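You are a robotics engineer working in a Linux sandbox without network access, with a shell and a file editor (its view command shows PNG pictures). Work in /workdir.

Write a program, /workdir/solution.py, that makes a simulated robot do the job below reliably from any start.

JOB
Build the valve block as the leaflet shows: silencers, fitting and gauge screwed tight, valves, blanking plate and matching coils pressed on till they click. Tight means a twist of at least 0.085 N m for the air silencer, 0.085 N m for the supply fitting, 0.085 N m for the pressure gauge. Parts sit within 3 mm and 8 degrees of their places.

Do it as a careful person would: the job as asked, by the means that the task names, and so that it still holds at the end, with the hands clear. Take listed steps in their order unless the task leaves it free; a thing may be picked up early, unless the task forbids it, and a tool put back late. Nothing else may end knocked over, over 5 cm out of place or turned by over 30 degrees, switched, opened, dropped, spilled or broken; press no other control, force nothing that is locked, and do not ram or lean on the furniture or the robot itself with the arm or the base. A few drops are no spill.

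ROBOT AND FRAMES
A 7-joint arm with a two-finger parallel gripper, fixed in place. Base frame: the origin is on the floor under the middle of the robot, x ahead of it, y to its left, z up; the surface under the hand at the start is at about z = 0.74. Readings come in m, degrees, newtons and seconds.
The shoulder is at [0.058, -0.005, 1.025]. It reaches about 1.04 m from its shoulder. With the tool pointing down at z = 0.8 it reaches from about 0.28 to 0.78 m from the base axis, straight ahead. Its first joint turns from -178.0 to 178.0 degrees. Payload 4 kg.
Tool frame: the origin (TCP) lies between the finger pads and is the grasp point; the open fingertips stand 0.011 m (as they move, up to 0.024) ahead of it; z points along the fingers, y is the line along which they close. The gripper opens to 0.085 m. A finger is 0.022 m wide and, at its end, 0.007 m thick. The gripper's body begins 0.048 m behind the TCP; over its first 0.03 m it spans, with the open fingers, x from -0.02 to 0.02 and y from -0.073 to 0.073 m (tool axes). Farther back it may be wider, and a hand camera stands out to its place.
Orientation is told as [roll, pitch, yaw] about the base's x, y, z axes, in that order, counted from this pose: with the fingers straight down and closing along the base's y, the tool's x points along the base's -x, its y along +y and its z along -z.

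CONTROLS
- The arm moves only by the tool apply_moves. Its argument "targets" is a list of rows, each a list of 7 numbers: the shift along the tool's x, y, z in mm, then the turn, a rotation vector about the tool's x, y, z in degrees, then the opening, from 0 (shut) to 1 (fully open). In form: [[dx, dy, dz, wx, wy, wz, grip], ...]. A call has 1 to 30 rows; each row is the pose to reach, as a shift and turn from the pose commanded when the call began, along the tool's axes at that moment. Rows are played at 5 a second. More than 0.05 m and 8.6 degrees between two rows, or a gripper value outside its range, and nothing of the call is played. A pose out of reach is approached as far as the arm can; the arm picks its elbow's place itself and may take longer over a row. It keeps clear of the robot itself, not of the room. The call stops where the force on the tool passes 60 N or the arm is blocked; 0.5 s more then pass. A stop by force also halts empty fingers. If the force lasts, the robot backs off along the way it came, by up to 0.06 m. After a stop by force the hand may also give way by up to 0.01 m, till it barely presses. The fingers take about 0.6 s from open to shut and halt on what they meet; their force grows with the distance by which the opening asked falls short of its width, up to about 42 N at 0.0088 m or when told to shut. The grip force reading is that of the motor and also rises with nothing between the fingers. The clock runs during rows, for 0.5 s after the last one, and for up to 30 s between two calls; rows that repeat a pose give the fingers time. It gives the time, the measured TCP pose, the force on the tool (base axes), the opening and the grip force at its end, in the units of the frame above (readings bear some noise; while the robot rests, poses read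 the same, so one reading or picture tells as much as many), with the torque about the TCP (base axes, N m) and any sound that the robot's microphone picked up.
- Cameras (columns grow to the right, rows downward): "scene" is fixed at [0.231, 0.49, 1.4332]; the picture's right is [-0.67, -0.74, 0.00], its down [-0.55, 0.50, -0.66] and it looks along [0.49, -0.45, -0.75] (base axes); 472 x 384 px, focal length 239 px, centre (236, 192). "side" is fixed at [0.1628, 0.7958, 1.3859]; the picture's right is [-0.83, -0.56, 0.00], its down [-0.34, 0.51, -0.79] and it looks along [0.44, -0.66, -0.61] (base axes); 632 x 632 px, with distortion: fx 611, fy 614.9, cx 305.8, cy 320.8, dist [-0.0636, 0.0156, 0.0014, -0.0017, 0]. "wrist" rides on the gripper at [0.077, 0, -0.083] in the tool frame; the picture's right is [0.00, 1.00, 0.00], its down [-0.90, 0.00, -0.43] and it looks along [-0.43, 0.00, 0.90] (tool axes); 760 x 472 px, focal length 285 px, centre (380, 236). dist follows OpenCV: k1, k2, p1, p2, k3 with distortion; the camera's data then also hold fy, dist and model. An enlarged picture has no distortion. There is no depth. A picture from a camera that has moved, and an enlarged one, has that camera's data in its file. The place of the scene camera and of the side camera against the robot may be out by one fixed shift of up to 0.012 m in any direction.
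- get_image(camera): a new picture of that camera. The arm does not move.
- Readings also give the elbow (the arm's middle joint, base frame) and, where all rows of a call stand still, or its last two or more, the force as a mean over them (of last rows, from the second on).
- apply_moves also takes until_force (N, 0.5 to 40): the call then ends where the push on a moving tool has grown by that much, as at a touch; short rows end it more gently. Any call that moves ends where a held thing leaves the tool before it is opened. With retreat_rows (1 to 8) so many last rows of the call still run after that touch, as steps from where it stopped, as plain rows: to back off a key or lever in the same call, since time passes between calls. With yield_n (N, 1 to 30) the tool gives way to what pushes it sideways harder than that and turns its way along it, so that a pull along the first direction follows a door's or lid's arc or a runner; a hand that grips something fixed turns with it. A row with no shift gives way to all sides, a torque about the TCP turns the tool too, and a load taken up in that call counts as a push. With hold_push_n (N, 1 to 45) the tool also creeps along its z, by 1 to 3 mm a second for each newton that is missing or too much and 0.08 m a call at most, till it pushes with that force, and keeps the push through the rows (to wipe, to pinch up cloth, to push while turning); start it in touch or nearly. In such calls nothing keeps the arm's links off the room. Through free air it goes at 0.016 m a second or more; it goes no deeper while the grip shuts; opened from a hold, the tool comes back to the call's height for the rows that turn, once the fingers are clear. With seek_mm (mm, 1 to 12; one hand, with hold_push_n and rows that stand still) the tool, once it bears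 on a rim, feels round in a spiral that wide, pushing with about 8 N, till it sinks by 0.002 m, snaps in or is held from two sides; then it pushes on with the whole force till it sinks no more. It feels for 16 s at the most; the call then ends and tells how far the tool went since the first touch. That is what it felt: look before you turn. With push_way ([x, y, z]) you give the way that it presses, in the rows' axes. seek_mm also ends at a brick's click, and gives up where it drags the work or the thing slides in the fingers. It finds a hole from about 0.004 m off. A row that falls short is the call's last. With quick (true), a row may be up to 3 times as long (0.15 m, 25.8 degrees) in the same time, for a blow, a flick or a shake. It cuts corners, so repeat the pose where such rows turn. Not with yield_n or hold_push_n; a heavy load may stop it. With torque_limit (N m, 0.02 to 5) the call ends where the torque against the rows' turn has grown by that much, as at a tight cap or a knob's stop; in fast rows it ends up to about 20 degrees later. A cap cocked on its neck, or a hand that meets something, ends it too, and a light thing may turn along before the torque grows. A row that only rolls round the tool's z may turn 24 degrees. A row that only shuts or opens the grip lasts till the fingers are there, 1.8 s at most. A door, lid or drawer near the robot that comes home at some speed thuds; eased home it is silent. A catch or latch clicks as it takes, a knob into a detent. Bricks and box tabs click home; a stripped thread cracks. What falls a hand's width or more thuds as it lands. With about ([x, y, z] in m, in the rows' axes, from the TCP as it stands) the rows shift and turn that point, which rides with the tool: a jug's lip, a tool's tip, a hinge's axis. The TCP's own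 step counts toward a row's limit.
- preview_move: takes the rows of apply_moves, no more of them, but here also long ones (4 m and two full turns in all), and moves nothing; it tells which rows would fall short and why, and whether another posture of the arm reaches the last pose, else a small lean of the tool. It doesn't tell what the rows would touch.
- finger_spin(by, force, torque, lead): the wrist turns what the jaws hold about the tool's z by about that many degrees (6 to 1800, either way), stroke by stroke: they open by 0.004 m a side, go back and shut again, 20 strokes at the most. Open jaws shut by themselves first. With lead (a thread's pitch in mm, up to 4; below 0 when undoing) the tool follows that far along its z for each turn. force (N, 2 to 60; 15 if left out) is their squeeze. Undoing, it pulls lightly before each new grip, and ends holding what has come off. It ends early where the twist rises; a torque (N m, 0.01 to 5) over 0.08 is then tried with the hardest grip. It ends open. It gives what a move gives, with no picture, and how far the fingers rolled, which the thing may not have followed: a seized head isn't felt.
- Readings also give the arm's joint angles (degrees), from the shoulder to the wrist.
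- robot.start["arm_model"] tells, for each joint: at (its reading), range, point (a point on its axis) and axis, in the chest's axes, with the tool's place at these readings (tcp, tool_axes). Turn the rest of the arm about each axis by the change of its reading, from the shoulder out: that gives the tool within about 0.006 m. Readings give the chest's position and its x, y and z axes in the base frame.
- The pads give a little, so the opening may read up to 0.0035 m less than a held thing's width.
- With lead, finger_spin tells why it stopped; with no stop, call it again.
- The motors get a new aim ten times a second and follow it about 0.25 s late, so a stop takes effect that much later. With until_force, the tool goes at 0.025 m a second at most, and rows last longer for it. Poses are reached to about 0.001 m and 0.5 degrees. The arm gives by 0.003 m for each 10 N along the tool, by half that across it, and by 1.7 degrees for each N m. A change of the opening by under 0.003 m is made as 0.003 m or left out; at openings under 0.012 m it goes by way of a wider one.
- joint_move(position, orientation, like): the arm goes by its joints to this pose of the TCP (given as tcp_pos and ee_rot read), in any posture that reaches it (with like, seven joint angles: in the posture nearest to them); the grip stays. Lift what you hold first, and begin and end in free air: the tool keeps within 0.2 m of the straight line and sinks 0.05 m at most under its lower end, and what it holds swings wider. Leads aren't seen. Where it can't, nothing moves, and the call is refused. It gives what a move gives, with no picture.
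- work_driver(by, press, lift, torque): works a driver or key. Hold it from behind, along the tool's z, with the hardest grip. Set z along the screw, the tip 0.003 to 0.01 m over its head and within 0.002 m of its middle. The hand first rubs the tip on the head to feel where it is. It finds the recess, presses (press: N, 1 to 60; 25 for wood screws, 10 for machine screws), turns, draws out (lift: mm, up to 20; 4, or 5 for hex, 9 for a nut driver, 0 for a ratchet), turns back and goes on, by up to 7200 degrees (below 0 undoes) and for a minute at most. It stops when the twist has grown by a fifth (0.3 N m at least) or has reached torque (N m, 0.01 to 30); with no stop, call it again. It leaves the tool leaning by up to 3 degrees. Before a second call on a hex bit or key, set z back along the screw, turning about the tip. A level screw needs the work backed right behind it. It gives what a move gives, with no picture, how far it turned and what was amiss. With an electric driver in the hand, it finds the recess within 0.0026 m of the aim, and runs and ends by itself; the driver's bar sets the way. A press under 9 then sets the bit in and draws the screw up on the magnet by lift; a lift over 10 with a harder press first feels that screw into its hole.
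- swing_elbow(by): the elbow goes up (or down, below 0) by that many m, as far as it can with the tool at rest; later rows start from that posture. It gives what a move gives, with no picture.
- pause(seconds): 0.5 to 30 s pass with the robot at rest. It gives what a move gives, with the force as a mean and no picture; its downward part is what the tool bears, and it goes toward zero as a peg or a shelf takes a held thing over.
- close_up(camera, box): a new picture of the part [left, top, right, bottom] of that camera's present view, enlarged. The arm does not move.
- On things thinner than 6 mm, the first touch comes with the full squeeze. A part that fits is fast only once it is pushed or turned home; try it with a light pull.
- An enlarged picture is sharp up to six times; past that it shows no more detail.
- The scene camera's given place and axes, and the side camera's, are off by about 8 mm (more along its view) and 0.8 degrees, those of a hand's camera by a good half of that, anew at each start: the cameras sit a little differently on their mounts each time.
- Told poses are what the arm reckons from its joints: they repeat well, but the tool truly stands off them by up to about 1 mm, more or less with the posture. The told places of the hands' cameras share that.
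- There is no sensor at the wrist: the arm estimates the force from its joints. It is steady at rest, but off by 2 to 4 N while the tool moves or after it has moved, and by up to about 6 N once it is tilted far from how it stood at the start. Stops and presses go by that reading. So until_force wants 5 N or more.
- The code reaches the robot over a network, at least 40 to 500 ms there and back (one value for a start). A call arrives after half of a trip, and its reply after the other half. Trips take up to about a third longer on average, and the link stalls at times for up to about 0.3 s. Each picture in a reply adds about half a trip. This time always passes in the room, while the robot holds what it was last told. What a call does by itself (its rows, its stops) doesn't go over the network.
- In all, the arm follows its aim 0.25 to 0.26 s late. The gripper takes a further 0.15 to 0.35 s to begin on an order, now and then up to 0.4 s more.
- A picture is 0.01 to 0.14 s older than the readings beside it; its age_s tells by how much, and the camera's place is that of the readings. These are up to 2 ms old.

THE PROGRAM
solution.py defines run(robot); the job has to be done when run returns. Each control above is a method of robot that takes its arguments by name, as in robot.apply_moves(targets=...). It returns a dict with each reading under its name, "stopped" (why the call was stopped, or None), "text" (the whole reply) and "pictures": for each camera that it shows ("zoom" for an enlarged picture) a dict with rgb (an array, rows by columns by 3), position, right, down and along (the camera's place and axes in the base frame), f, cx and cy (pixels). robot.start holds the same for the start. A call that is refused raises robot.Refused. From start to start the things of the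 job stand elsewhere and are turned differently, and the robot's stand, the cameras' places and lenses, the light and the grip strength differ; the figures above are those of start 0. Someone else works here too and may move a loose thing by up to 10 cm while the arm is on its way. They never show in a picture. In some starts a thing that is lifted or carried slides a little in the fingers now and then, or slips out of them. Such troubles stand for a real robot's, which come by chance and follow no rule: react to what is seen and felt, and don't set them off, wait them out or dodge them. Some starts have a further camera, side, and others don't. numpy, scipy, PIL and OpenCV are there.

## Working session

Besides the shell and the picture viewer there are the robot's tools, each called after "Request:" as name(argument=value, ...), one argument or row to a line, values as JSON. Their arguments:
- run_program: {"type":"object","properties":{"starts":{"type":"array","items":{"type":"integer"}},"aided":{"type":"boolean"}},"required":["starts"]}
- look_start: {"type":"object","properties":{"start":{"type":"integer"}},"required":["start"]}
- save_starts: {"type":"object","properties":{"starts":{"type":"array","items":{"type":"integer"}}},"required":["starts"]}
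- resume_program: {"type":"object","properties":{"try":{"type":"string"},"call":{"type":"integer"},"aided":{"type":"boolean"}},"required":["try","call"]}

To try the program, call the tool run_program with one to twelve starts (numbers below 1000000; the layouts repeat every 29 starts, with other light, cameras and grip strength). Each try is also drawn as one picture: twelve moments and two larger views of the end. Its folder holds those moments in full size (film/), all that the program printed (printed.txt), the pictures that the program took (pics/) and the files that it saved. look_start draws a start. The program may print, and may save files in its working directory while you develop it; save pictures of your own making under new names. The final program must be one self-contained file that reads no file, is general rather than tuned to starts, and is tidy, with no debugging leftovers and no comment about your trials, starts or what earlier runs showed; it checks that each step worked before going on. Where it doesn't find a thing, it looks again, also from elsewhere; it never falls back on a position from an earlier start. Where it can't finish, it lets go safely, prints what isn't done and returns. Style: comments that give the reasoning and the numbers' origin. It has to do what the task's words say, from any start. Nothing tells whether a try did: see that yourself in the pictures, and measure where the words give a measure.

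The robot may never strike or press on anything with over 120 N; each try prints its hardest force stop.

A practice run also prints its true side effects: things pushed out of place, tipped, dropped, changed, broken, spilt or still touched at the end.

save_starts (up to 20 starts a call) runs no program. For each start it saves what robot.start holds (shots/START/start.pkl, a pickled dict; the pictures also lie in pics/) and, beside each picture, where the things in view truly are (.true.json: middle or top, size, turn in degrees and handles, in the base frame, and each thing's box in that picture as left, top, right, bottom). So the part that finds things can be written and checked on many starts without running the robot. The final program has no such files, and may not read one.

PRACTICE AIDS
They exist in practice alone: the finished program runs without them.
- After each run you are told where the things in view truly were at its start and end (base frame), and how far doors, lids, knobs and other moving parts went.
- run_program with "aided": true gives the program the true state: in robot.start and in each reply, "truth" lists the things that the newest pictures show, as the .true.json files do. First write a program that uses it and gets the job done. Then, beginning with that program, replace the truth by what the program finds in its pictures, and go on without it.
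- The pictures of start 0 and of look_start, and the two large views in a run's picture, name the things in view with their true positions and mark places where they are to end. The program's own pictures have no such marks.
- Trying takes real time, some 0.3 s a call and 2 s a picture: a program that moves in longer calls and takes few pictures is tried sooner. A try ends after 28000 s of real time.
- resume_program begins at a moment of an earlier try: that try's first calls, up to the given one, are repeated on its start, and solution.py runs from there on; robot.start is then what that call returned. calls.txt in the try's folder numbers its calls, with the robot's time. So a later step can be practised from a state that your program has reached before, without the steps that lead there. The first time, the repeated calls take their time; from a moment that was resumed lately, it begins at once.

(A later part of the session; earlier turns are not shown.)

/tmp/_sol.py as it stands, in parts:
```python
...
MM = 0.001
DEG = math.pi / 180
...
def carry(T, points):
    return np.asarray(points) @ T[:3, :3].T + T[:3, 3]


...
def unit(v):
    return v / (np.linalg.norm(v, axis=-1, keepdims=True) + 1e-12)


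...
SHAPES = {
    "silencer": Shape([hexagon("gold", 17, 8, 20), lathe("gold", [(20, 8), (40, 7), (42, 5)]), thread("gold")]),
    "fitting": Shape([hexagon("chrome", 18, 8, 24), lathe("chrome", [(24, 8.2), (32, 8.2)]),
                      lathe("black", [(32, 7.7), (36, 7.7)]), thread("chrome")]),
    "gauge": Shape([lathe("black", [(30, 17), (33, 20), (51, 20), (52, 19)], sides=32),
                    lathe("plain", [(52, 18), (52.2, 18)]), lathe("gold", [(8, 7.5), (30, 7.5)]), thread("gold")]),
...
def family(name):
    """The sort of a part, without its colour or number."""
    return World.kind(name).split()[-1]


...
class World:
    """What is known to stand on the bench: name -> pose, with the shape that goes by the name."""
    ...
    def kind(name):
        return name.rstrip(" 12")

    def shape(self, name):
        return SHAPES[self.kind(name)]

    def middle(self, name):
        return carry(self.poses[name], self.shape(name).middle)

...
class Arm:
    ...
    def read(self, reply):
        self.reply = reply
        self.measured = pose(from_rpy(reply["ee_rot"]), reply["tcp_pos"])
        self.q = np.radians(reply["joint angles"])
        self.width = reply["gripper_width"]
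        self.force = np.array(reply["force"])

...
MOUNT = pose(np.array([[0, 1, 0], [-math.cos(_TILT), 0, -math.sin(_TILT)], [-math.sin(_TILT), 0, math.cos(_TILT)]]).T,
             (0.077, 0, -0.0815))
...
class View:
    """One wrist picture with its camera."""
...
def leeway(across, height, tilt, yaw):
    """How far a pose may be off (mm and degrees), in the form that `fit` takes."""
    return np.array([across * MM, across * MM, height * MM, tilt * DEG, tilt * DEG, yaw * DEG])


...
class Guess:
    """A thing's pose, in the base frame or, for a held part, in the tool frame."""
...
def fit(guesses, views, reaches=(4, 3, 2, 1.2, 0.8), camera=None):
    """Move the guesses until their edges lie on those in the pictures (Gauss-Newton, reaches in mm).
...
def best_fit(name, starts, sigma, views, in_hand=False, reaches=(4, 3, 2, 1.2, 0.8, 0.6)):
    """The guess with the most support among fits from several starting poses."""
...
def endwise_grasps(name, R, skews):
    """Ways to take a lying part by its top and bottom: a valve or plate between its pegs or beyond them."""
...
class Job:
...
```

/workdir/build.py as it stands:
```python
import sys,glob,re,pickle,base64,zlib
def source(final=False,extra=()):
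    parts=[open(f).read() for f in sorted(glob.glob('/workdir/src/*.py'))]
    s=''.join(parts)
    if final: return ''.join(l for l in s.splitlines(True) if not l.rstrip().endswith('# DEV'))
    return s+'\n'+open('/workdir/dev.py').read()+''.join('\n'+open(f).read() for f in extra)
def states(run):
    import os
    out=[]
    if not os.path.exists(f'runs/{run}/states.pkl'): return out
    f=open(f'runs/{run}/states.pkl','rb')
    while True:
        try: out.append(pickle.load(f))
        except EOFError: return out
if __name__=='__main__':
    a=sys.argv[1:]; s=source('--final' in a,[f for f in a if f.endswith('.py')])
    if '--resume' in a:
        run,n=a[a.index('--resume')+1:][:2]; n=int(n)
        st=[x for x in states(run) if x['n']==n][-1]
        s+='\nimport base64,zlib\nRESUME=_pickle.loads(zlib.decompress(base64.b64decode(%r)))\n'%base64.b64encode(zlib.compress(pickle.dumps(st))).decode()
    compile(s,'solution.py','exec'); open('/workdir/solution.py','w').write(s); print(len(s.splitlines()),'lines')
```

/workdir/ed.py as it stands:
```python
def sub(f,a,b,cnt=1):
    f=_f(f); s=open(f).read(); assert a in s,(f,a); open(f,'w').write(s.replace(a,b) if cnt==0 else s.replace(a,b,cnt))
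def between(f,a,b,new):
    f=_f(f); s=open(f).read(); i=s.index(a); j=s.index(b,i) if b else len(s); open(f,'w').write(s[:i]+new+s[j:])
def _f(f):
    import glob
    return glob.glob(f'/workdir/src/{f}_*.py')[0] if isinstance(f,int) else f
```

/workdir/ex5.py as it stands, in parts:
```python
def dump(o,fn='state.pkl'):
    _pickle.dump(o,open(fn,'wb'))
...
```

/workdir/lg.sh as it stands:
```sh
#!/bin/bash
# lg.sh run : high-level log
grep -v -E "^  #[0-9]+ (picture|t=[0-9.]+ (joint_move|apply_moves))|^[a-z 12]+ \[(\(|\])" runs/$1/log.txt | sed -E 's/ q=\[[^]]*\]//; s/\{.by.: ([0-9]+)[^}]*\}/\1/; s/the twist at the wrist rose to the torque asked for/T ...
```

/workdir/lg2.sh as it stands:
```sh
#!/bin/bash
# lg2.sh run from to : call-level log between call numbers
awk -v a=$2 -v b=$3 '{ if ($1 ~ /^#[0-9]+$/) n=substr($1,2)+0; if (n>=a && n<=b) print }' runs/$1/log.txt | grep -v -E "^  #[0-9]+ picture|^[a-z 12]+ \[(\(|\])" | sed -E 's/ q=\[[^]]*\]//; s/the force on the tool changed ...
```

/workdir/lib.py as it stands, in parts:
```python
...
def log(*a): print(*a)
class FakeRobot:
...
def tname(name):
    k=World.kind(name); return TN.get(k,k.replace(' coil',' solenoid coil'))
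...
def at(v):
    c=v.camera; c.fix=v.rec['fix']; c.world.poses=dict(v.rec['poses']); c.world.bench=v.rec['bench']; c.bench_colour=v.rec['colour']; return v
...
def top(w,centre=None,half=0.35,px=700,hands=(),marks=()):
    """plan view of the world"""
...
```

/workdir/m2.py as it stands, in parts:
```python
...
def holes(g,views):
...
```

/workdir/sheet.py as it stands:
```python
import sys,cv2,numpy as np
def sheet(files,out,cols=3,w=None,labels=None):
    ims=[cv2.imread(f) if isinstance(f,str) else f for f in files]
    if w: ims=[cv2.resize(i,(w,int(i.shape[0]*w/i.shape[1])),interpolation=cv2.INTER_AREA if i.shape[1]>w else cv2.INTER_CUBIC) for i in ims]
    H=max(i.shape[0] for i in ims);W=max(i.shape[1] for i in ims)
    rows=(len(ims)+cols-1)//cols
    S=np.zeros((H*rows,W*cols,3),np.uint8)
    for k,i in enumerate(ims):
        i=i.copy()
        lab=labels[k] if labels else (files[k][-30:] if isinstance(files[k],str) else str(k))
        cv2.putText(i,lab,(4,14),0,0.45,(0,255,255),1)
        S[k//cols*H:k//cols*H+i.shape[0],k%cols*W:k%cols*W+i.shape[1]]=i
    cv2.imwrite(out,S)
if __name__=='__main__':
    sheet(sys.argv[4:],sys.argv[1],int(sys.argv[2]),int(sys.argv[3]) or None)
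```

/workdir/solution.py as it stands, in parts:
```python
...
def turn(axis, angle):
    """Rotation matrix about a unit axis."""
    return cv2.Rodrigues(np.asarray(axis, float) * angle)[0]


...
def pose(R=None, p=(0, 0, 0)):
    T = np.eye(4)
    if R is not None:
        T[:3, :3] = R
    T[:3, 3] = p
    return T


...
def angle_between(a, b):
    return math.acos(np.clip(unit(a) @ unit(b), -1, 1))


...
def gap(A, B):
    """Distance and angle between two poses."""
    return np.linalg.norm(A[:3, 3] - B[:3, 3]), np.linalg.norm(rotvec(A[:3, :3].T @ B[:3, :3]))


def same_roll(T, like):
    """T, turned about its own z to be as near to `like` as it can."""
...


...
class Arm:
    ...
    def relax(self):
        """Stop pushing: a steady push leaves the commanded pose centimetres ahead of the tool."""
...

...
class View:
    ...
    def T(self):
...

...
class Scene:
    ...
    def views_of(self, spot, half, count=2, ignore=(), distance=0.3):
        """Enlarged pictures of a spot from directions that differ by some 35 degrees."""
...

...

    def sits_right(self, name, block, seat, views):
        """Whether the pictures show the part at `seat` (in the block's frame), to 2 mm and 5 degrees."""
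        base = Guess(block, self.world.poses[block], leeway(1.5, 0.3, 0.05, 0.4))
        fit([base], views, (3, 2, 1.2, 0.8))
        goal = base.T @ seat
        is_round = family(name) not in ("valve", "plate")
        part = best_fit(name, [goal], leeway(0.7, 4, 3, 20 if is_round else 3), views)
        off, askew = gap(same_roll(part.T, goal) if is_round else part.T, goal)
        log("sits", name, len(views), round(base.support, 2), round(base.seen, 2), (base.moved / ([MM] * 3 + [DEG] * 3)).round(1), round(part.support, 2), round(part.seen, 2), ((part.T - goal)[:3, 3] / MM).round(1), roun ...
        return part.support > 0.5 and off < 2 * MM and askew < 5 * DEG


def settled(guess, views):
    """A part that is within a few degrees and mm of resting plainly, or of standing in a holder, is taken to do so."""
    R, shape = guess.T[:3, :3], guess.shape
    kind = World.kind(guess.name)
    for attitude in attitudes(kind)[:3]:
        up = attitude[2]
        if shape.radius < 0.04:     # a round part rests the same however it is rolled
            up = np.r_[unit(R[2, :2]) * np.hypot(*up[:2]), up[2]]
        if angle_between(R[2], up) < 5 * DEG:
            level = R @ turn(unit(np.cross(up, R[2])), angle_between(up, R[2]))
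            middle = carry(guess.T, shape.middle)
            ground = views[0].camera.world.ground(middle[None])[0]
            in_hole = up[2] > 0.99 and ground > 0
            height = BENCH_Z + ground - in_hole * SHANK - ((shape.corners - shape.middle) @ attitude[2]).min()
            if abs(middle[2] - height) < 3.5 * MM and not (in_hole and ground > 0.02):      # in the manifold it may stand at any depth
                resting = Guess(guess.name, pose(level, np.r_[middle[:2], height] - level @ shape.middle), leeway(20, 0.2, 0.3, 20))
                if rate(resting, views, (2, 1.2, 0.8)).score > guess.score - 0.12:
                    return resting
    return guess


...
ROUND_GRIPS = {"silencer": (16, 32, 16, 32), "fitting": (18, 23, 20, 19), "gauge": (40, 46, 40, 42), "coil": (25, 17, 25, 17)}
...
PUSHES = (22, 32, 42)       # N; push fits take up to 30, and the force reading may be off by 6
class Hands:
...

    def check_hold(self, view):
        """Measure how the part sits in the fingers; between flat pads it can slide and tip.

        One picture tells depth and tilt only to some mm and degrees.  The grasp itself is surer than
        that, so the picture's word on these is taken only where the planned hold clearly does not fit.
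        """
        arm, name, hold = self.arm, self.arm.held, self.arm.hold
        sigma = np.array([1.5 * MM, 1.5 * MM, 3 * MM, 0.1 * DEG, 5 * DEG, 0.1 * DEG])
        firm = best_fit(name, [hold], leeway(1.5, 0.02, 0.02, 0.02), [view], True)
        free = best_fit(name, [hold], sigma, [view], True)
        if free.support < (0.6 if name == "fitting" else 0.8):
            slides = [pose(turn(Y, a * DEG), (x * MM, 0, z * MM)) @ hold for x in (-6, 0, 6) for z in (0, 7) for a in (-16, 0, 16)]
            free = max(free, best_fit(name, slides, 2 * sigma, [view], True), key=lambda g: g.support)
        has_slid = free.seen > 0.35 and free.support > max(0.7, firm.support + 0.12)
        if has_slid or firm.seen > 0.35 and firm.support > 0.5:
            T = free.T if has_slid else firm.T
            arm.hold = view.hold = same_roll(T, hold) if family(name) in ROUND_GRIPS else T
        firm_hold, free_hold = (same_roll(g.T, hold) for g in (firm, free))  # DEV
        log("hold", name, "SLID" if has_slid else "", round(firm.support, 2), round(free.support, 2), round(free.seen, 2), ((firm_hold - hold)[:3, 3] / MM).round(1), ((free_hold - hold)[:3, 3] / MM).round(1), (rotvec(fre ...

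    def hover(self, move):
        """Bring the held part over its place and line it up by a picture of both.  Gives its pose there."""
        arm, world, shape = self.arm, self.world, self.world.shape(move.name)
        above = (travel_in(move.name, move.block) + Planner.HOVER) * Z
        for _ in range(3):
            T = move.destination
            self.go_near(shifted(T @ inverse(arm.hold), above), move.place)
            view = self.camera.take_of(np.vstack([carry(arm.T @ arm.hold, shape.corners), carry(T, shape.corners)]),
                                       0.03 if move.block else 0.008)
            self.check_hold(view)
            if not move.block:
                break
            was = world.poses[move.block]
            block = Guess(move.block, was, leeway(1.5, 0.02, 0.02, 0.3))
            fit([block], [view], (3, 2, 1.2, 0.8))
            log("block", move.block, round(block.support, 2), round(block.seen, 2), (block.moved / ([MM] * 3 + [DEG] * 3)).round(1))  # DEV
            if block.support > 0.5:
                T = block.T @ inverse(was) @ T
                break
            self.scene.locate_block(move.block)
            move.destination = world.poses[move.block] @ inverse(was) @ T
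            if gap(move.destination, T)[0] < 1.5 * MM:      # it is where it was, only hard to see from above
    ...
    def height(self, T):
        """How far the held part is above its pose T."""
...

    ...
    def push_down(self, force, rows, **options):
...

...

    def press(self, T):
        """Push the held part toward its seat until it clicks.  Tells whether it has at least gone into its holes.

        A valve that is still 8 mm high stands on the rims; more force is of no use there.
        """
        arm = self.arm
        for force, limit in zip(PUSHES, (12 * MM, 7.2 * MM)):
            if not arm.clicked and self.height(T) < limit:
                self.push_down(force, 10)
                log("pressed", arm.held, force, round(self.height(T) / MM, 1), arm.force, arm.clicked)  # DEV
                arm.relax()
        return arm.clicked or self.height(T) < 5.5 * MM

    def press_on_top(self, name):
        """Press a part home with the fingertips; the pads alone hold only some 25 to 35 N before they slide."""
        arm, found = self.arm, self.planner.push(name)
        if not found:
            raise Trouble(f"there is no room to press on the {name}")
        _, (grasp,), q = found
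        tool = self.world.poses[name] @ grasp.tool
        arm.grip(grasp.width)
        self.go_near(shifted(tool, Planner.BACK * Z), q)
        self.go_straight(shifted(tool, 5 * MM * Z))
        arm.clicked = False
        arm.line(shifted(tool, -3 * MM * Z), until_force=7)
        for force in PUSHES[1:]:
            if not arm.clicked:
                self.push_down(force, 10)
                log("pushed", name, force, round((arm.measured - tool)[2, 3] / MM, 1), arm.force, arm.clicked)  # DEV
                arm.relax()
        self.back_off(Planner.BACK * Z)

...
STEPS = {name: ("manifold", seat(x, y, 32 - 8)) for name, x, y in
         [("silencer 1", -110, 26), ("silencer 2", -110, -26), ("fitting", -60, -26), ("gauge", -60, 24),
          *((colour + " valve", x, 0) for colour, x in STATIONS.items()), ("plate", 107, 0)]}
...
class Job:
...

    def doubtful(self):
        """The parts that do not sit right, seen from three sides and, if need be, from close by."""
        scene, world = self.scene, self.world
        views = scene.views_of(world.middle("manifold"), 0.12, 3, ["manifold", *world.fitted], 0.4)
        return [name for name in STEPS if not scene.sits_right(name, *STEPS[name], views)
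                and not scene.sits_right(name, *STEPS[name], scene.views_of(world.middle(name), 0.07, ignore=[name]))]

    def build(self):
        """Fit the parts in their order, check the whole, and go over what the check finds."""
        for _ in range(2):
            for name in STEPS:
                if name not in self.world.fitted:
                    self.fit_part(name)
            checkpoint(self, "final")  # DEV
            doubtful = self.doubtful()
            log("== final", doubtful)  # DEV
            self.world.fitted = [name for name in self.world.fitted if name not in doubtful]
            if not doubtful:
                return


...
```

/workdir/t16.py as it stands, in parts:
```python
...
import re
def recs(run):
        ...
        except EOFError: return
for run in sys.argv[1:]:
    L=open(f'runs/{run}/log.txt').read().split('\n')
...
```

```bash
cd /workdir && cat > t17.py <<'EOF'
from lib import *
import re
from t16 import recs
EOF
sed -i 's/^for run in sys.argv\[1:\]:/for run in sys.argv[1:] if __name__=="__main__" else []:/' t16.py
for s in 1 2 3 4 6 7 8 9 11 12; do ./lg.sh 015_start$s 150 | grep -E "^(hold|block |lowered|felt|== move|pre-grasp)" | grep -v "block found" | grep -B5 "^felt" | grep -v "^--" | sed "s/^/$s /"; done | awk '{print} /felt/{print ""}' | cut -c1-130 | head -120
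```

```text
1 == move fitting -> fitting holder cost 2.4 lean 60 w 20 [0.6122 0.39 0.7504]
1 pre-grasp fitting 0.87 1.0 [ 0.6 -0.9 -0. -0. -0. 0.1]
1 hold fitting 1.0 1.0 0.82 [-0.1 0.1 0. ] [-0.3 0.1 0.4] [-0. 0.2 -0. ]
1 block fitting holder 0.91 0.55 [-1.6 -1.1 -0. 0. 0. -0.1]
1 lowered fitting fitting holder 5.2
1 felt 0.6 [3.2 3.4]

1 == move blue valve -> valve holder cost 2.6 lean 45 w 76 [ 0.6771 -0.2142 0.747 ]
1 pre-grasp blue valve 0.96 1.0 [-0.5 -0.5 -0. -0. 0. -0.1]
1 hold blue valve SLID 0.59 0.96 0.89 [3.7 0.9 0. ] [-1.7 0.1 8. ] [ 0. -4.4 -0. ]
1 block valve holder 0.97 0.5 [ 1.1 2.3 -0. 0. -0. 0.1]
1 lowered blue valve valve holder 7.7
1 felt -0.3 [-1.4 -5. ]

1 == move red valve -> valve holder cost 3.3 lean 52 w 76 [ 0.6765 -0.1232 0.7471]
1 pre-grasp red valve 0.94 1.0 [ 1.1 0.4 -0. -0. 0. 0. ]
1 hold red valve 0.98 0.97 0.82 [-0. 0.1 0. ] [ 0.1 0. -0.1] [ 0. 0.5 -0. ]
1 block valve holder 0.99 0.69 [ 0.3 -2.7 -0. -0. 0. -0. ]
1 lowered red valve valve holder 7.8
1 felt -0.1 [0.1 4.9]

2 == move fitting -> fitting holder cost 2.2 lean 52 w 20 [0.6119 0.2299 0.7503]
2 pre-grasp fitting 0.97 1.0 [ 0.5 0.7 0. -0. -0. -0. ]
2 hold fitting 0.98 1.0 0.91 [-2.2 -0.1 -0. ] [ 2.4 -0.1 2.8] [-0. 9.6 -0. ]
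2 block fitting holder 0.77 0.72 [-1.9 -0.5 -0. -0. 0. 0.1]
2 lowered fitting fitting holder 3.3
2 felt -4.5 [0.1 0. ]

3 == move gauge -> fitting holder cost 1.1 lean 52 w 40 [0.6232 0.2894 0.7471]
3 pre-grasp gauge 1.0 1.0 [-1.1 0.1 -0. -0. -0. -0. ]
3 hold gauge SLID 0.57 0.99 0.87 [1. 0.5 0. ] [-0.5 0.4 2.9] [ 0. 0.6 -0. ]
3 block fitting holder 1.0 0.89 [ 0.2 0.6 -0. -0. 0. 0. ]
3 lowered gauge fitting holder 8.0
3 felt 0.3 [-1.3 -4.3]

6 == move fitting -> fitting holder cost 3.2 lean 60 w 20 [0.5616 0.3284 0.7505]
6 pre-grasp fitting 0.89 1.0 [ 0.9 0.7 0. -0. 0. 0.3]
6 hold fitting 0.99 0.99 0.89 [-0.6 0.8 -0. ] [-0.3 0.8 -0.3] [0. 0.3 0. ]
6 block fitting holder 0.64 0.79 [-0.5 -1.7 -0. -0. 0. 0. ]
6 lowered fitting fitting holder 3.6
6 felt -3.6 [1.2 3.6]

7 == move silencer 1 -> manifold cost 0.1 lean 0 w 16 [0.6916 0.2557 0.7636]
7 pre-grasp silencer 1 1.0 0.88 [ 0.8 -0.5 0. 0. 0. 0. ]
7 hold silencer 1 0.98 0.98 0.73 [0.8 1. 0. ] [0.9 1. 0.6] [ 0. 1.1 -0. ]
7 block manifold 0.93 0.3 [ 0.8 -1. 0. 0. 0. 0. ]
7 lowered silencer 1 manifold 7.9
7 felt 3.6 [ 1. -6.6]

8 == move silencer 1 -> fitting holder cost 1.2 lean 60 w 16 [0.6229 0.3289 0.7468]
8 pre-grasp silencer 1 1.0 1.0 [-0.2 0.1 0. 0. -0. 0.1]
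8 hold silencer 1 0.99 0.99 0.46 [-0.9 0.2 -0. ] [ 0.2 0.2 -1.6] [0. 0.3 0. ]
8 block fitting holder 0.88 0.34 [-2.5 -1.8 -0. -0. 0. 0.1]
8 lowered silencer 1 fitting holder 6.6
8 felt -0.7 [ 4.5 -1.4]

8 == move gauge -> fitting holder cost 1.3 lean 60 w 40 [0.6221 0.3241 0.747 ]
8 pre-grasp gauge 0.99 1.0 [-0.2 0.2 -0. 0. 0. -0.2]
8 hold gauge 0.95 0.95 0.94 [0.1 0.1 0. ] [-0.8 0. 0.5] [-0. -0.8 -0. ]
8 block fitting holder 0.84 0.26 [-1.9 -2. -0. -0. 0. 0.1]
8 lowered gauge fitting holder 7.0
8 felt -0.9 [-0.1 2.5]

9 == move yellow coil -> yellow valve cost 0.7 lean 0 w 25 [0.5138 0.1379 0.8018]
9 pre-grasp yellow coil 1.0 1.0 [-0.1 -0.1 0. 0. 0. 0.1]
9 hold yellow coil 0.99 0.99 0.84 [-0.7 0.9 -0. ] [-0.5 0.9 -0.4] [-0. -0.2 0. ]
9 block yellow valve 0.94 0.77 [ 0.3 0.5 -0. -0. -0. 0.2]
9 lowered yellow coil yellow valve 26.5
9 felt 1.1 [-3.1 -3.3]

11 == move silencer 2 -> fitting holder cost 1.2 lean 52 w 16 [0.5727 0.4394 0.7471]
11 pre-grasp silencer 2 1.0 1.0 [ 2.6 -0.5 0. -0. -0. 0.1]
11 hold silencer 2 0.97 0.98 0.52 [-0.7 -0.6 -0. ] [ 0.7 -0.6 -1.9] [ 0. -0.4 0. ]
11 block fitting holder 0.58 0.68 [-1.6 -2.3 -0. 0. 0. -0.1]
11 lowered silencer 2 fitting holder 4.1
11 felt -3.6 [-0.1 1.6]

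11 == move gauge -> fitting holder cost 1.5 lean 52 w 40 [0.5718 0.4385 0.747 ]
11 pre-grasp gauge 1.0 1.0 [-1.2 1. -0. 0. -0. -0.1]
11 hold gauge 0.88 0.86 0.92 [ 1.1 -0.8 0. ] [ 0.1 -0.8 1.2] [ 0. -0.2 -0. ]
11 block fitting holder 0.97 0.88 [ 2.1 0.5 0. 0. -0. 0.1]
11 lowered gauge fitting holder 7.7
11 felt 0.9 [-0.7 -1. ]

12 == move gauge -> fitting holder cost 1.3 lean 52 w 40 [0.5124 0.5289 0.7467]
12 pre-grasp gauge 0.99 1.0 [ 1.1 -0.5 -0.1 0. -0. -0.2]
12 hold gauge 1.0 1.0 0.93 [-2. -0.1 -0. ] [-2.5 -0.2 -0.8] [ 0. -1.1 0. ]
12 block fitting holder 0.8 0.78 [-1.2 -1. -0. 0. 0. -0.1]
12 lowered gauge fitting holder 5.5
12 felt -2.9 [1.1 1. ]

12 == move blue valve -> valve holder cost 3.1 lean 52 w 76 [ 0.5877 -0.0216 0.7471]
12 pre-grasp blue valve 0.93 1.0 [-0.7 -0.3 -0. -0. -0. 0.2]
12 hold blue valve SLID 0.78 0.98 0.86 [0.8 0.2 0. ] [-0.2 -0.2 1.5] [ 0. 0.3 -0. ]
12 block valve holder 0.85 0.79 [ 0.8 -1.2 -0. 0. -0. 0.1]
12 lowered blue valve valve holder 7.9
12 felt 0.1 [2.3 0.9]
```

```bash
cd /workdir && cat > t17.py <<'EOF'
from lib import *
import re
from t16 import recs
out=[]
for run in ['015_start%d'%n for n in(1,2,3,4,6,7,8,9,11,12)]:
    L=open(f'runs/{run}/log.txt').read().split('\n'); idx={int(l.split()[0][1:]):k for k,l in enumerate(L) if re.match(r'  #\d+ picture',l)}
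    for r in recs(run):
        i=idx[r['n']]
        if r['held'] and r['truth'] and L[i+1].startswith('hold') and L[i+2].startswith('block '):
            r['block']=re.match(r'block ([a-z ]+) [0-9]',L[i+2]).group(1); r['run']=run; r['felt']=any(l.startswith('felt') for l in L[i:i+12]); out.append(r)
pickle.dump(out,open('hovers.pkl','wb')); print(len(out)); print([t for t in out[0]['truth']][:2], {t['name'] for t in out[0]['truth']})
EOF
python3 t17.py | cut -c1-900
```

```text
165
[{'name': 'valve manifold', 'centre': [0.697, 0.125, 0.756], 'size': [0.26, 0.093, 0.032], 'yaw': 85.0, 'tilt': 0, 'foot_top_z': [0.74, 0.772]}, {'name': 'air silencer', 'centre': [0.612, 0.33, 0.786], 'size': [0.02, 0.017, 0.042], 'yaw': 30.0, 'tilt': 1, 'foot_top_z': [0.765, 0.808]}] {'supply fitting', 'yellow solenoid coil', 'fitting holder', 'valve manifold', 'valve block leaflet', 'yellow valve', 'red solenoid coil', 'blue valve', 'blanking plate', 'pressure gauge', 'blue solenoid coil', 'air silencer', 'red valve'}
```

```bash
cd /workdir && cat > t18.py <<'EOF'
from lib import *
import lib; lib.log=lambda *a:0
H=pickle.load(open('hovers.pkl','rb')); j=Job(FakeRobot(0)); c=j.camera; w=j.world
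rows=[]
for r in H:
    v=View(c,dict(r['pic'],rgb=cv2.imdecode(r['png'],1)),r['width']); v.rec=r; at(v); v.held,v.hold=r['held'],r['hold']; name,block,hold=r['held'],r['block'],r['hold']
    def tr(n,m):
        cs=[t for t in r['truth'] if t['name']==tname(n)]
        return min(cs,key=lambda t:np.linalg.norm(m-t['centre'])) if cs else None
    sh=w.shape(name); tp=tr(name,carry(v.tool@hold,sh.middle)); tb=tr(block,w.middle(block))
    if not tp or not tb: continue
    sigma = np.array([1.5 * MM, 1.5 * MM, 3 * MM, 0.1 * DEG, 5 * DEG, 0.1 * DEG])
    firm = best_fit(name, [hold], leeway(1.5, 0.02, 0.02, 0.02), [v], True); free = best_fit(name, [hold], sigma, [v], True)
    P={'plan':hold,'firm':firm.T,'free':free.T}; B={'none':w.poses[block]}; sup={}
    for k,s in(('cur',leeway(1.5,.02,.02,.3)),('z1',leeway(1.5,1.5,.02,.3))):
        g=Guess(block,w.poses[block],s); fit([g],[v],(3,2,1.2,.8)); B[k]=g.T; sup[k]=g.support
    rows.append(dict(run=r['run'],n=r['n'],name=name,block=block,felt=r['felt'],tool=v.tool,eye=v.eye,tilt=tp['tilt'],sup=sup,fs=(firm.support,free.support,free.seen),holds=P,
        P={k:(tp['centre']-carry(v.tool@T,sh.middle))/MM for k,T in P.items()},B={k:(tb['centre']-carry(T,w.shape(block).middle))/MM for k,T in B.items()}))
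pickle.dump(rows,open('hov_res.pkl','wb'))
EOF
python3 t18.py; cat > t19.py <<'EOF'
from lib import *
R=pickle.load(open('hov_res.pkl','rb'))
for lab,sel in(('slanted',lambda r:r['tool'][2,2]>-.95),('vertical',lambda r:r['tool'][2,2]<=-.95)):
    S=[r for r in R if sel(r)]; print(lab,len(S))
    for p in('plan','firm','free'):
        for b in('none','cur','z1'):
            e=np.array([np.linalg.norm((r['P'][p]-r['B'][b])[:2]) for r in S]); print('  ',p,b,'median %.2f  90%% %.2f max %.1f  >2mm: %d'%(np.median(e),np.percentile(e,90),e.max(),(e>2).sum()))
    for b in('none','cur','z1'): print('  block',b,np.sqrt(np.mean([r['B'][b]**2 for r in S],0)).round(2))
    for p in('plan','firm','free'): print('  part',p,np.sqrt(np.median([r['P'][p]**2 for r in S],0)).round(2))
EOF
python3 t19.py
```

```text
slanted 64
   plan none median 1.06  90% 2.15 max 4.5  >2mm: 9
   plan cur median 1.19  90% 2.02 max 3.2  >2mm: 7
   plan z1 median 0.95  90% 1.68 max 3.5  >2mm: 4
   firm none median 1.39  90% 2.75 max 7.3  >2mm: 16
   firm cur median 0.81  90% 1.99 max 4.8  >2mm: 7
   firm z1 median 0.74  90% 1.73 max 6.2  >2mm: 4
   free none median 1.33  90% 2.18 max 3.6  >2mm: 13
   free cur median 0.81  90% 1.68 max 3.5  >2mm: 5
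   free z1 median 0.63  90% 1.17 max 2.4  >2mm: 2
  block none [0.65 0.8  0.46]
  block cur [1.31 1.64 0.46]
  block z1 [0.94 1.25 0.79]
  part plan [0.55 0.97 1.04]
  part firm [0.77 1.4  0.84]
  part free [0.61 1.14 1.21]
vertical 101
   plan none median 1.61  90% 2.61 max 4.2  >2mm: 32
   plan cur median 1.45  90% 2.50 max 3.1  >2mm: 24
   plan z1 median 1.52  90% 2.61 max 3.2  >2mm: 25
   firm none median 1.59  90% 2.48 max 5.8  >2mm: 32
   firm cur median 1.34  90% 2.18 max 5.1  >2mm: 15
   firm z1 median 1.36  90% 2.24 max 5.1  >2mm: 14
   free none median 1.75  90% 2.84 max 4.0  >2mm: 38
   free cur median 1.48  90% 2.29 max 3.3  >2mm: 23
   free z1 median 1.54  90% 2.29 max 3.3  >2mm: 24
  block none [1.39 0.74 0.45]
  block cur [1.38 1.02 0.45]
  block z1 [1.4  1.03 0.58]
  part plan [0.59 0.61 0.4 ]
  part firm [0.59 0.78 0.42]
  part free [0.63 0.82 0.51]
```

```bash
cd /workdir && sed -i "s/B={k:(tb\['centre'\]-carry(T,w.shape(block).middle))/B={k:(tb['centre']-carry(T,w.shape(block).middle-(block=='manifold')*1.5*MM*Y))/" t18.py && python3 t18.py && cat >> t19.py <<'EOF'
print()
for fam in('silencer','fitting','gauge','valve','plate','coil'):
  for lab,sel in(('slanted',lambda r:r['tool'][2,2]>-.95),('vertical',lambda r:r['tool'][2,2]<=-.95)):
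    S=[r for r in R if sel(r) and family(r['name'])==fam]
    if not S: continue
    o=f'{fam} {lab} {len(S)}: '
    for p in('plan','firm','free'):
        e=np.array([np.r_[(r['P'][p]-r['B']['z1'])[:2],0]@r['tool'][:3,:3] for r in S]); z=np.array([r['P'][p][2] for r in S]); o+=f' | {p} x {np.median(e[:,0]):+.1f} rms {np.sqrt((e**2).sum(1).mean()):.1f} z {np.median(z):+.1f}'
    print(o)
EOF
python3 t19.py | tail -28
```

```text
vertical 101
   plan none median 0.84  90% 1.74 max 2.8  >2mm: 5
   plan cur median 0.82  90% 1.36 max 2.4  >2mm: 2
   plan z1 median 0.85  90% 1.39 max 2.3  >2mm: 2
   firm none median 1.02  90% 1.62 max 5.0  >2mm: 5
   firm cur median 0.59  90% 1.08 max 4.3  >2mm: 2
   firm z1 median 0.61  90% 1.10 max 4.3  >2mm: 2
   free none median 1.06  90% 2.05 max 3.6  >2mm: 11
   free cur median 0.65  90% 1.19 max 2.9  >2mm: 1
   free z1 median 0.64  90% 1.25 max 3.1  >2mm: 1
  block none [0.7  0.71 0.45]
  block cur [0.78 1.01 0.45]
  block z1 [0.77 1.02 0.58]
  part plan [0.59 0.61 0.4 ]
  part firm [0.59 0.78 0.42]
  part free [0.63 0.82 0.51]

silencer slanted 20:  | plan x -0.2 rms 1.0 z -0.4 | firm x +0.0 rms 1.1 z +0.3 | free x +0.2 rms 0.8 z -0.5
silencer vertical 20:  | plan x +0.2 rms 1.0 z -0.2 | firm x -0.2 rms 0.7 z -0.2 | free x -0.4 rms 0.8 z -0.3
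fitting slanted 11:  | plan x +0.1 rms 1.0 z +0.2 | firm x +0.2 rms 0.8 z +0.7 | free x -0.1 rms 0.9 z +0.8
fitting vertical 11:  | plan x +0.7 rms 1.0 z -0.2 | firm x +0.3 rms 1.1 z -0.2 | free x +0.2 rms 0.6 z -0.4
gauge slanted 10:  | plan x -0.2 rms 1.3 z +0.2 | firm x +0.0 rms 1.0 z +0.6 | free x +0.0 rms 0.8 z +1.7
gauge vertical 10:  | plan x +0.1 rms 0.9 z -0.2 | firm x +0.1 rms 0.5 z -0.2 | free x +0.3 rms 0.6 z +0.6
valve slanted 22:  | plan x -0.0 rms 1.3 z +0.1 | firm x -0.0 rms 1.7 z +0.2 | free x +0.2 rms 0.8 z +1.2
valve vertical 25:  | plan x +0.3 rms 1.0 z +0.1 | firm x -0.0 rms 1.1 z +0.1 | free x +0.7 rms 1.1 z +0.5
plate slanted 1:  | plan x -0.8 rms 1.5 z -0.9 | firm x -0.5 rms 1.3 z -0.5 | free x -0.7 rms 1.0 z +1.3
plate vertical 11:  | plan x -0.2 rms 0.8 z -0.6 | firm x -0.1 rms 0.7 z -0.6 | free x +0.7 rms 1.0 z +1.6
coil vertical 24:  | plan x -0.4 rms 1.0 z -0.0 | firm x -0.3 rms 0.8 z -0.0 | free x -0.3 rms 0.7 z -0.1
```

```bash
cd /workdir && cat > t20.py <<'EOF'
from lib import *
R=[r for r in pickle.load(open('hov_res.pkl','rb')) if r['tool'][2,2]<=-.95]
def cur(r): a,b,s=r['fs']; return r['P']['free'] if s>.35 and b>max(.7,a+.12) else r['P']['firm']
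def cur2(r): a,b,s=r['fs']; return r['P']['free'] if s>.35 and b>max(.7,a+.12) and np.linalg.norm(r['P']['firm']-r['P']['plan'])>2.2 else r['P']['firm']
def los(r,sx=1,sz=4,st=2):
    sh=SHAPES[World.kind(r['name'])]; m0=carry(r['holds']['plan'],sh.middle); d=(carry(r['holds']['free'],sh.middle)-m0)/MM; u=unit(m0-MOUNT[:3,3])
    t=-(d[0]*u[0]/sx**2+d[2]*u[2]/sz**2)/(1/st**2+u[0]**2/sx**2+u[2]**2/sz**2); return r['P']['free']-r['tool'][:3,:3]@u*t
for k,f in dict(cur=cur,cur2=cur2,half=lambda r:(r['P']['firm']+r['P']['free'])/2,los=los,los1=lambda r:los(r,1,3,1.5)).items():
  for b in('cur','z1'):
    e=np.array([np.linalg.norm((f(r)-r['B'][b])[:2]) for r in R]); z=np.array([f(r)[2] for r in R]); print(k,b,'median %.2f 90%% %.2f max %.1f >1.5: %d  z: rms %.2f max %.1f'%(np.median(e),np.percentile(e,90),e.max(),(e>1.5).sum(),np.sqrt((z**2).mean()),np.abs(z).max()))
for r in R:
    e=(cur2(r)-r['B']['cur'])
    if np.hypot(*e[:2])>1.4 or r['felt'] or abs(r['P']['plan'][2])>2: print(r['run'][4:],r['n'],r['name'],r['felt'],np.round(r['fs'],2),{k:((v-r['B']['cur'])@r['tool'][:3,:3]).round(1).tolist() for k,v in r['P'].items()})
EOF
python3 t20.py
```

```text
cur cur median 0.59 90% 1.12 max 2.4 >1.5: 3  z: rms 1.10 max 7.4
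cur z1 median 0.61 90% 1.14 max 2.4 >1.5: 4  z: rms 1.10 max 7.4
cur2 cur median 0.59 90% 1.04 max 2.4 >1.5: 3  z: rms 1.05 max 7.4
cur2 z1 median 0.61 90% 1.10 max 2.4 >1.5: 3  z: rms 1.05 max 7.4
half cur median 0.59 90% 1.10 max 1.9 >1.5: 1  z: rms 0.92 max 5.8
half z1 median 0.61 90% 1.21 max 1.9 >1.5: 1  z: rms 0.92 max 5.8
los cur median 0.58 90% 1.05 max 2.3 >1.5: 2  z: rms 0.82 max 5.0
los z1 median 0.56 90% 1.11 max 2.4 >1.5: 3  z: rms 0.82 max 5.0
los1 cur median 0.57 90% 1.05 max 2.3 >1.5: 2  z: rms 0.83 max 4.9
los1 z1 median 0.57 90% 1.12 max 2.5 >1.5: 2  z: rms 0.83 max 4.9
start1 453 red valve False [0.58 0.86 0.78] {'plan': [-0.0, -0.0, 6.6], 'firm': [-4.0, -1.6, 6.6], 'free': [0.6, -0.1, -0.1]}
start6 461 yellow valve False [0.55 0.46 0.86] {'plan': [1.8, 1.1, 7.4], 'firm': [-0.8, 0.1, 7.4], 'free': [2.7, -1.1, 4.2]}
start7 91 silencer 1 True [0.98 0.98 0.73] {'plan': [0.6, 0.8, 0.8], 'firm': [-0.2, -0.2, 0.8], 'free': [0.1, -0.2, 0.2]}
start9 249 fitting False [0.89 0.93 0.79] {'plan': [0.6, 1.0, -2.5], 'firm': [2.3, 0.5, -2.5], 'free': [0.3, 0.4, 0.9]}
start9 510 red valve False [0.89 0.92 0.9 ] {'plan': [2.2, 0.9, -1.5], 'firm': [1.5, 0.4, -1.5], 'free': [1.1, 0.4, -0.3]}
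start9 674 yellow coil True [0.99 0.99 0.84] {'plan': [-0.6, 0.5, 0.5], 'firm': [0.0, -0.4, 0.5], 'free': [-0.2, -0.4, 0.9]}
start11 406 blue valve False [0.87 0.98 0.82] {'plan': [-0.6, -0.4, -2.3], 'firm': [-0.1, 0.4, -2.3], 'free': [-0.5, 0.3, -0.0]}
start12 227 fitting False [0.96 0.96 0.74] {'plan': [-0.8, -0.5, 1.0], 'firm': [-1.5, -0.4, 1.0], 'free': [-0.9, -0.4, 0.4]}
start12 496 plate False [0.97 1.   0.74] {'plan': [-1.1, 0.1, 1.5], 'firm': [-1.0, -1.0, 1.5], 'free': [0.8, -0.2, -1.4]}
```

```bash
cd /workdir && ./lg2.sh 015_start7 89 99 230; echo; ./lg2.sh 015_start9 673 681 230
```

```text
 #89 t=160.9 jm p=[0.6916, 0.2555, 0.8467] r=[0.1, 0.1, -119.4] F=[1.1, 1.6, 0.7] w=15.6 err[ 0. -0.2 0.9] 
 #90 t=161.8 jm p=[0.6915, 0.2554, 0.8295] r=[0.1, 0.0, -119.4] F=[1.4, 2.0, 1.2] w=15.6 err[-0.1 -0.3 -0.5] 
hold silencer 1 0.98 0.98 0.73 [0.8 1. 0. ] [0.9 1. 0.6] [ 0. 1.1 -0. ]
block manifold 0.93 0.3 [ 0.8 -1. 0. 0. 0. 0. ]
 #92 t=162.9 am 1 p=[0.6909, 0.2537, 0.8225] r=[0.1, 0.1, -119.5] F=[1.2, 0.2, 1.5] w=15.6 err[-0.1 -0.7 0.5] 
 #93 t=164.0 am 1 {'until_force': 7} p=[0.6911, 0.2534, 0.8179] r=[0.1, 0.1, -119.5] F=[2.6, 1.3, 1.1] w=15.6 err[ 0.1 -1. 8.4] stopped in row 1: FORCE
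lowered silencer 1 manifold 7.9
 #94 t=181.4 am 3 {'hold_push_n': 10, 'push_way': [-0.0017453283658983088, -0.001745325707611866, 0.9999969538288952], 'seek_mm': 4} p=[0.6918, 0.2473, 0.8136] r=[-0.1, 0.7, -119.6] F=[1.3, 4.8, 9.4] w=15.1 err[ 0.7 -6.1 -4.3] the
 #95 t=182.2 jm p=[0.6918, 0.2473, 0.8136] r=[-0.1, 0.7, -119.6] F=[0.0, 1.3, 3.2] w=15.1 err[0. 0. 0.] 
felt 3.6 [ 1. -6.6]
 #96 t=244.8 finger_spin {'by': 1440, 'force': 15, 'torque': 0.15, 'lead': 1.3} p=[0.6923, 0.2487, 0.8095] r=[-0.4, -0.4, 30.3] F=[1.3, 2.0, 1.3] w=23.9 fingers rolled: 930.0 | strokes: 6
 #97 t=270.3 finger_spin {'by': 360, 'force': 15, 'torque': 0.15, 'lead': 1.3} p=[0.6925, 0.249, 0.81] r=[-0.4, 0.5, 117.1] F=[1.0, 0.1, 2.4] w=23.9 fingers rolled: 143.0 | strokes: 3 | stopped: the twist at the wrist rose to the 
 #98 t=282.0 finger_spin {'by': 360, 'force': 15, 'torque': 0.15, 'lead': 1.3} p=[0.6925, 0.2491, 0.8104] r=[-0.5, 0.4, 106.6] F=[-1.2, 0.7, 1.9] w=23.9 fingers rolled: 2.0 | strokes: 2 | stopped: the twist at the wrist rose to th
screwed silencer 1 2 0.4
 #99 t=282.9 am 2 p=[0.6919, 0.2484, 0.8555] r=[-0.5, 0.5, 106.6] F=[0.0, 1.6, 1.3] w=23.9 err[-0.1 -0.9 0.1] 

 #673 t=1693.5 jm p=[0.5133, 0.1375, 0.8718] r=[-0.1, -0.2, -108.3] F=[1.9, -0.3, 0.3] w=24.8 err[-0.5 -0.4 -0.1] 
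hold yellow coil 0.99 0.99 0.84 [-0.7 0.9 -0. ] [-0.5 0.9 -0.4] [-0. -0.2 0. ]
block yellow valve 0.94 0.77 [ 0.3 0.5 -0. -0. -0. 0.2]
 #675 t=1695.3 am 1 p=[0.5132, 0.1392, 0.864] r=[0.0, -0.1, -107.7] F=[1.2, -1.1, -0.7] w=24.8 err[-0.2 -0.2 0.1] 
 #676 t=1696.8 am 2 {'until_force': 7} p=[0.5133, 0.139, 0.8594] r=[0.0, -0.1, -107.8] F=[0.9, -1.7, 2.0] w=24.8 err[-0.1 -0.4 27. ] stopped in row 1: FORCE
lowered yellow coil yellow valve 26.5
 #677 t=1715.7 am 3 {'hold_push_n': 10, 'push_way': [0.0017453283658983086, -0.0, 0.9999984769132876], 'seek_mm': 4} p=[0.5101, 0.136, 0.8337] r=[0.3, 0.4, -108.6] F=[3.3, -0.6, 8.0] w=24.8 err[ -3.2 -3. -25.7] the tool went since
 #678 t=1716.9 jm p=[0.51, 0.1358, 0.834] r=[0.3, 0.6, -108.6] F=[1.8, 0.5, 0.5] w=24.8 err[-0.1 -0.2 0.3] 
felt 1.1 [-3.1 -3.3]
 #679 t=1719.9 am 11 {'hold_push_n': 22} p=[0.51, 0.1371, 0.8323] r=[0.3, 0.6, -108.6] F=[-4.4, 0.0, 22.7] w=24.8 err[-0.1 1.1 -1.4] heard: snap
pressed yellow coil 22 -0.6 [-4.4 0. 22.7] True
 #680 t=1721.1 jm p=[0.5099, 0.137, 0.8324] r=[0.3, 0.6, -108.6] F=[2.9, 1.1, 1.2] w=24.8 err[-0.1 -0.1 0.1] 
 #681 t=1723.2 am 4 p=[0.5097, 0.1368, 0.8324] r=[0.3, 0.6, -108.6] F=[1.3, -1.1, 1.7] w=36.7 err[-0.3 -0.3 0.1] 
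```

```bash
cd /workdir && cat runs/013_start{0,5,10,14,26}/log.txt runs/015_start*/log.txt | grep ^sits | python3 -c "
import sys,re,numpy as np
R=[]
for l in sys.stdin:
    m=re.match(r'sits ([a-z ]+?(?: [12])?) (\d) (\S+) (\S+) \[(.*?)\] (\S+) (\S+) \[(.*?)\] (\S+)',l)
    o=np.array(m.group(8).split(),float); R.append((m.group(1).split()[-1] if m.group(1)[-1] not in '12' else 'sil',float(m.group(6)),np.hypot(*o[:2]),o[2],float(m.group(9))))
for k in sorted({r[0] for r in R}):
    A=np.array([r[1:] for r in R if r[0]==k]); print(k,len(A),'support min',A[:,0].min(),'xy max %.1f'%A[:,1].max(),'z',A[:,2].min(),np.median(A[:,2]),A[:,2].max(),'askew max',A[:,3].max())
"
```

```text
coil 82 support min 0.61 xy max 1.1 z -1.2 0.3 1.8 askew max 2.1
fitting 30 support min 0.6 xy max 1.3 z -1.9 0.0 4.7 askew max 2.3
gauge 29 support min 0.62 xy max 1.5 z -1.8 0.0 1.2 askew max 2.6
plate 33 support min 0.62 xy max 1.6 z -3.1 -1.1 1.0 askew max 4.6
sil 65 support min 0.71 xy max 1.0 z -1.8 0.0 3.2 askew max 1.4
valve 87 support min 0.69 xy max 1.7 z -3.0 -0.4 2.0 askew max 180.0
```

```bash
cd /workdir && python3 - <<'EOF'
from ed import *
between(80,'    def check_hold(self, view):','        firm_hold, free_hold','''    def check_hold(self, view, slanted):
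        """Measure how the part sits in the fingers; between flat pads it can slide and tip.

        One picture tells depth and tilt only to some mm and degrees.  From above, the grasp itself is
        surer than that, so the picture's word on these is taken only where the part has clearly slid.
        With slanting fingers it is always taken: the same error then shows in the holder, and cancels.
        """
        arm, name, hold = self.arm, self.arm.held, self.arm.hold
        sigma = np.array([1.5 * MM, 1.5 * MM, 3 * MM, 0.1 * DEG, 5 * DEG, 0.1 * DEG])
        firm = best_fit(name, [hold], leeway(1.5, 0.02, 0.02, 0.02), [view], True)
        free = best_fit(name, [hold], sigma, [view], True)
        if free.support < (0.6 if name == "fitting" else 0.8):
            slides = [pose(turn(Y, a * DEG), (x * MM, 0, z * MM)) @ hold for x in (-6, 0, 6) for z in (0, 7) for a in (-16, 0, 16)]
            free = max(free, best_fit(name, slides, 2 * sigma, [view], True), key=lambda g: g.support)
        is_far = gap(free.T, hold)[0] > 4.5 * MM or angle_between(free.T[:3, 2], hold[:3, 2]) > 4 * DEG
        has_slid = is_far and free.support > firm.support + 0.12
        best = free if (has_slid or slanted and not is_far) and free.support > 0.7 else firm
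        if best.seen > 0.35 and best.support > 0.5:
            arm.hold = view.hold = same_roll(best.T, hold) if family(name) in ROUND_GRIPS else best.T
''')
sub(80,'''            self.check_hold(view)
''','''            slanted = arm.T[2, 2] > -0.95
            self.check_hold(view, slanted)
''')
sub(80,'leeway(1.5, 0.02, 0.02, 0.3))','leeway(1.5, 1.5 if slanted else 0.02, 0.02, 0.3))')
between(80,'    def press(self, T):','    def press_on_top','''    def press(self, T):
        """Push the held part toward its seat until it clicks.  Tells whether it has at least gone into its holes.

        A part that is 8 mm high and does not give stands on the rims; more force is of no use there.
        """
        arm, before = self.arm, self.height(T)
        for force, limit in zip(PUSHES, (12 * MM, 7.2 * MM)):
            if not arm.clicked and self.height(T) < limit:
                self.push_down(force, 10)
                log("pressed", arm.held, force, round(self.height(T) / MM, 1), arm.force, arm.clicked)  # DEV
                arm.relax()
        return arm.clicked or self.height(T) < np.clip(before - 1.5 * MM, 3.5 * MM, 5.5 * MM)

''')
between(60,'    def sits_right','def settled','''    def sits_right(self, name, block, seat, views):
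        """Whether the pictures show the part at `seat` (in the block's frame), within the task's 3 mm and 8 degrees.

        No part can sink below its seat, so what reads that way is the pictures' error of depth.
        """
        base = Guess(block, self.world.poses[block], leeway(1.5, 0.3, 0.05, 0.4))
        fit([base], views, (3, 2, 1.2, 0.8))
        goal = base.T @ seat
        is_round = family(name) not in ("valve", "plate")
        part = best_fit(name, [goal], leeway(0.7, 4, 3, 20 if is_round else 3), views)
        off, askew = (part.T - goal)[:3, 3], gap(same_roll(part.T, goal) if is_round else part.T, goal)[1]
        log("sits", name, len(views), round(base.support, 2), round(base.seen, 2), (base.moved / ([MM] * 3 + [DEG] * 3)).round(1), round(part.support, 2), round(part.seen, 2), ((part.T - goal)[:3, 3] / MM).round(1), round(askew / DEG, 1))  # DEV
        return part.support > 0.5 and np.hypot(*off[:2]) < 2.5 * MM and -5 * MM < off[2] < 2.2 * MM and askew < 7 * DEG


''')
between(90,'    def doubtful','    def build','''    def doubtful(self):
        """The parts that do not sit right, seen from three sides and, if need be, from close by.

        The valves are mostly hidden by now; a coil that sits right vouches for the valve under it.
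        """
        scene, world = self.scene, self.world
        views = scene.views_of(world.middle("manifold"), 0.12, 3, ["manifold", *world.fitted], 0.4)
        return [name for name in STEPS if family(name) != "valve" and not scene.sits_right(name, *STEPS[name], views)
                and not scene.sits_right(name, *STEPS[name], scene.views_of(world.middle(name), 0.07, ignore=[name]))]

''')
sub('dev.py','>2700','>3800')
EOF
python3 build.py && python3 -c "import ast;ast.parse(open('solution.py').read())"
```

```text
2175 lines
```

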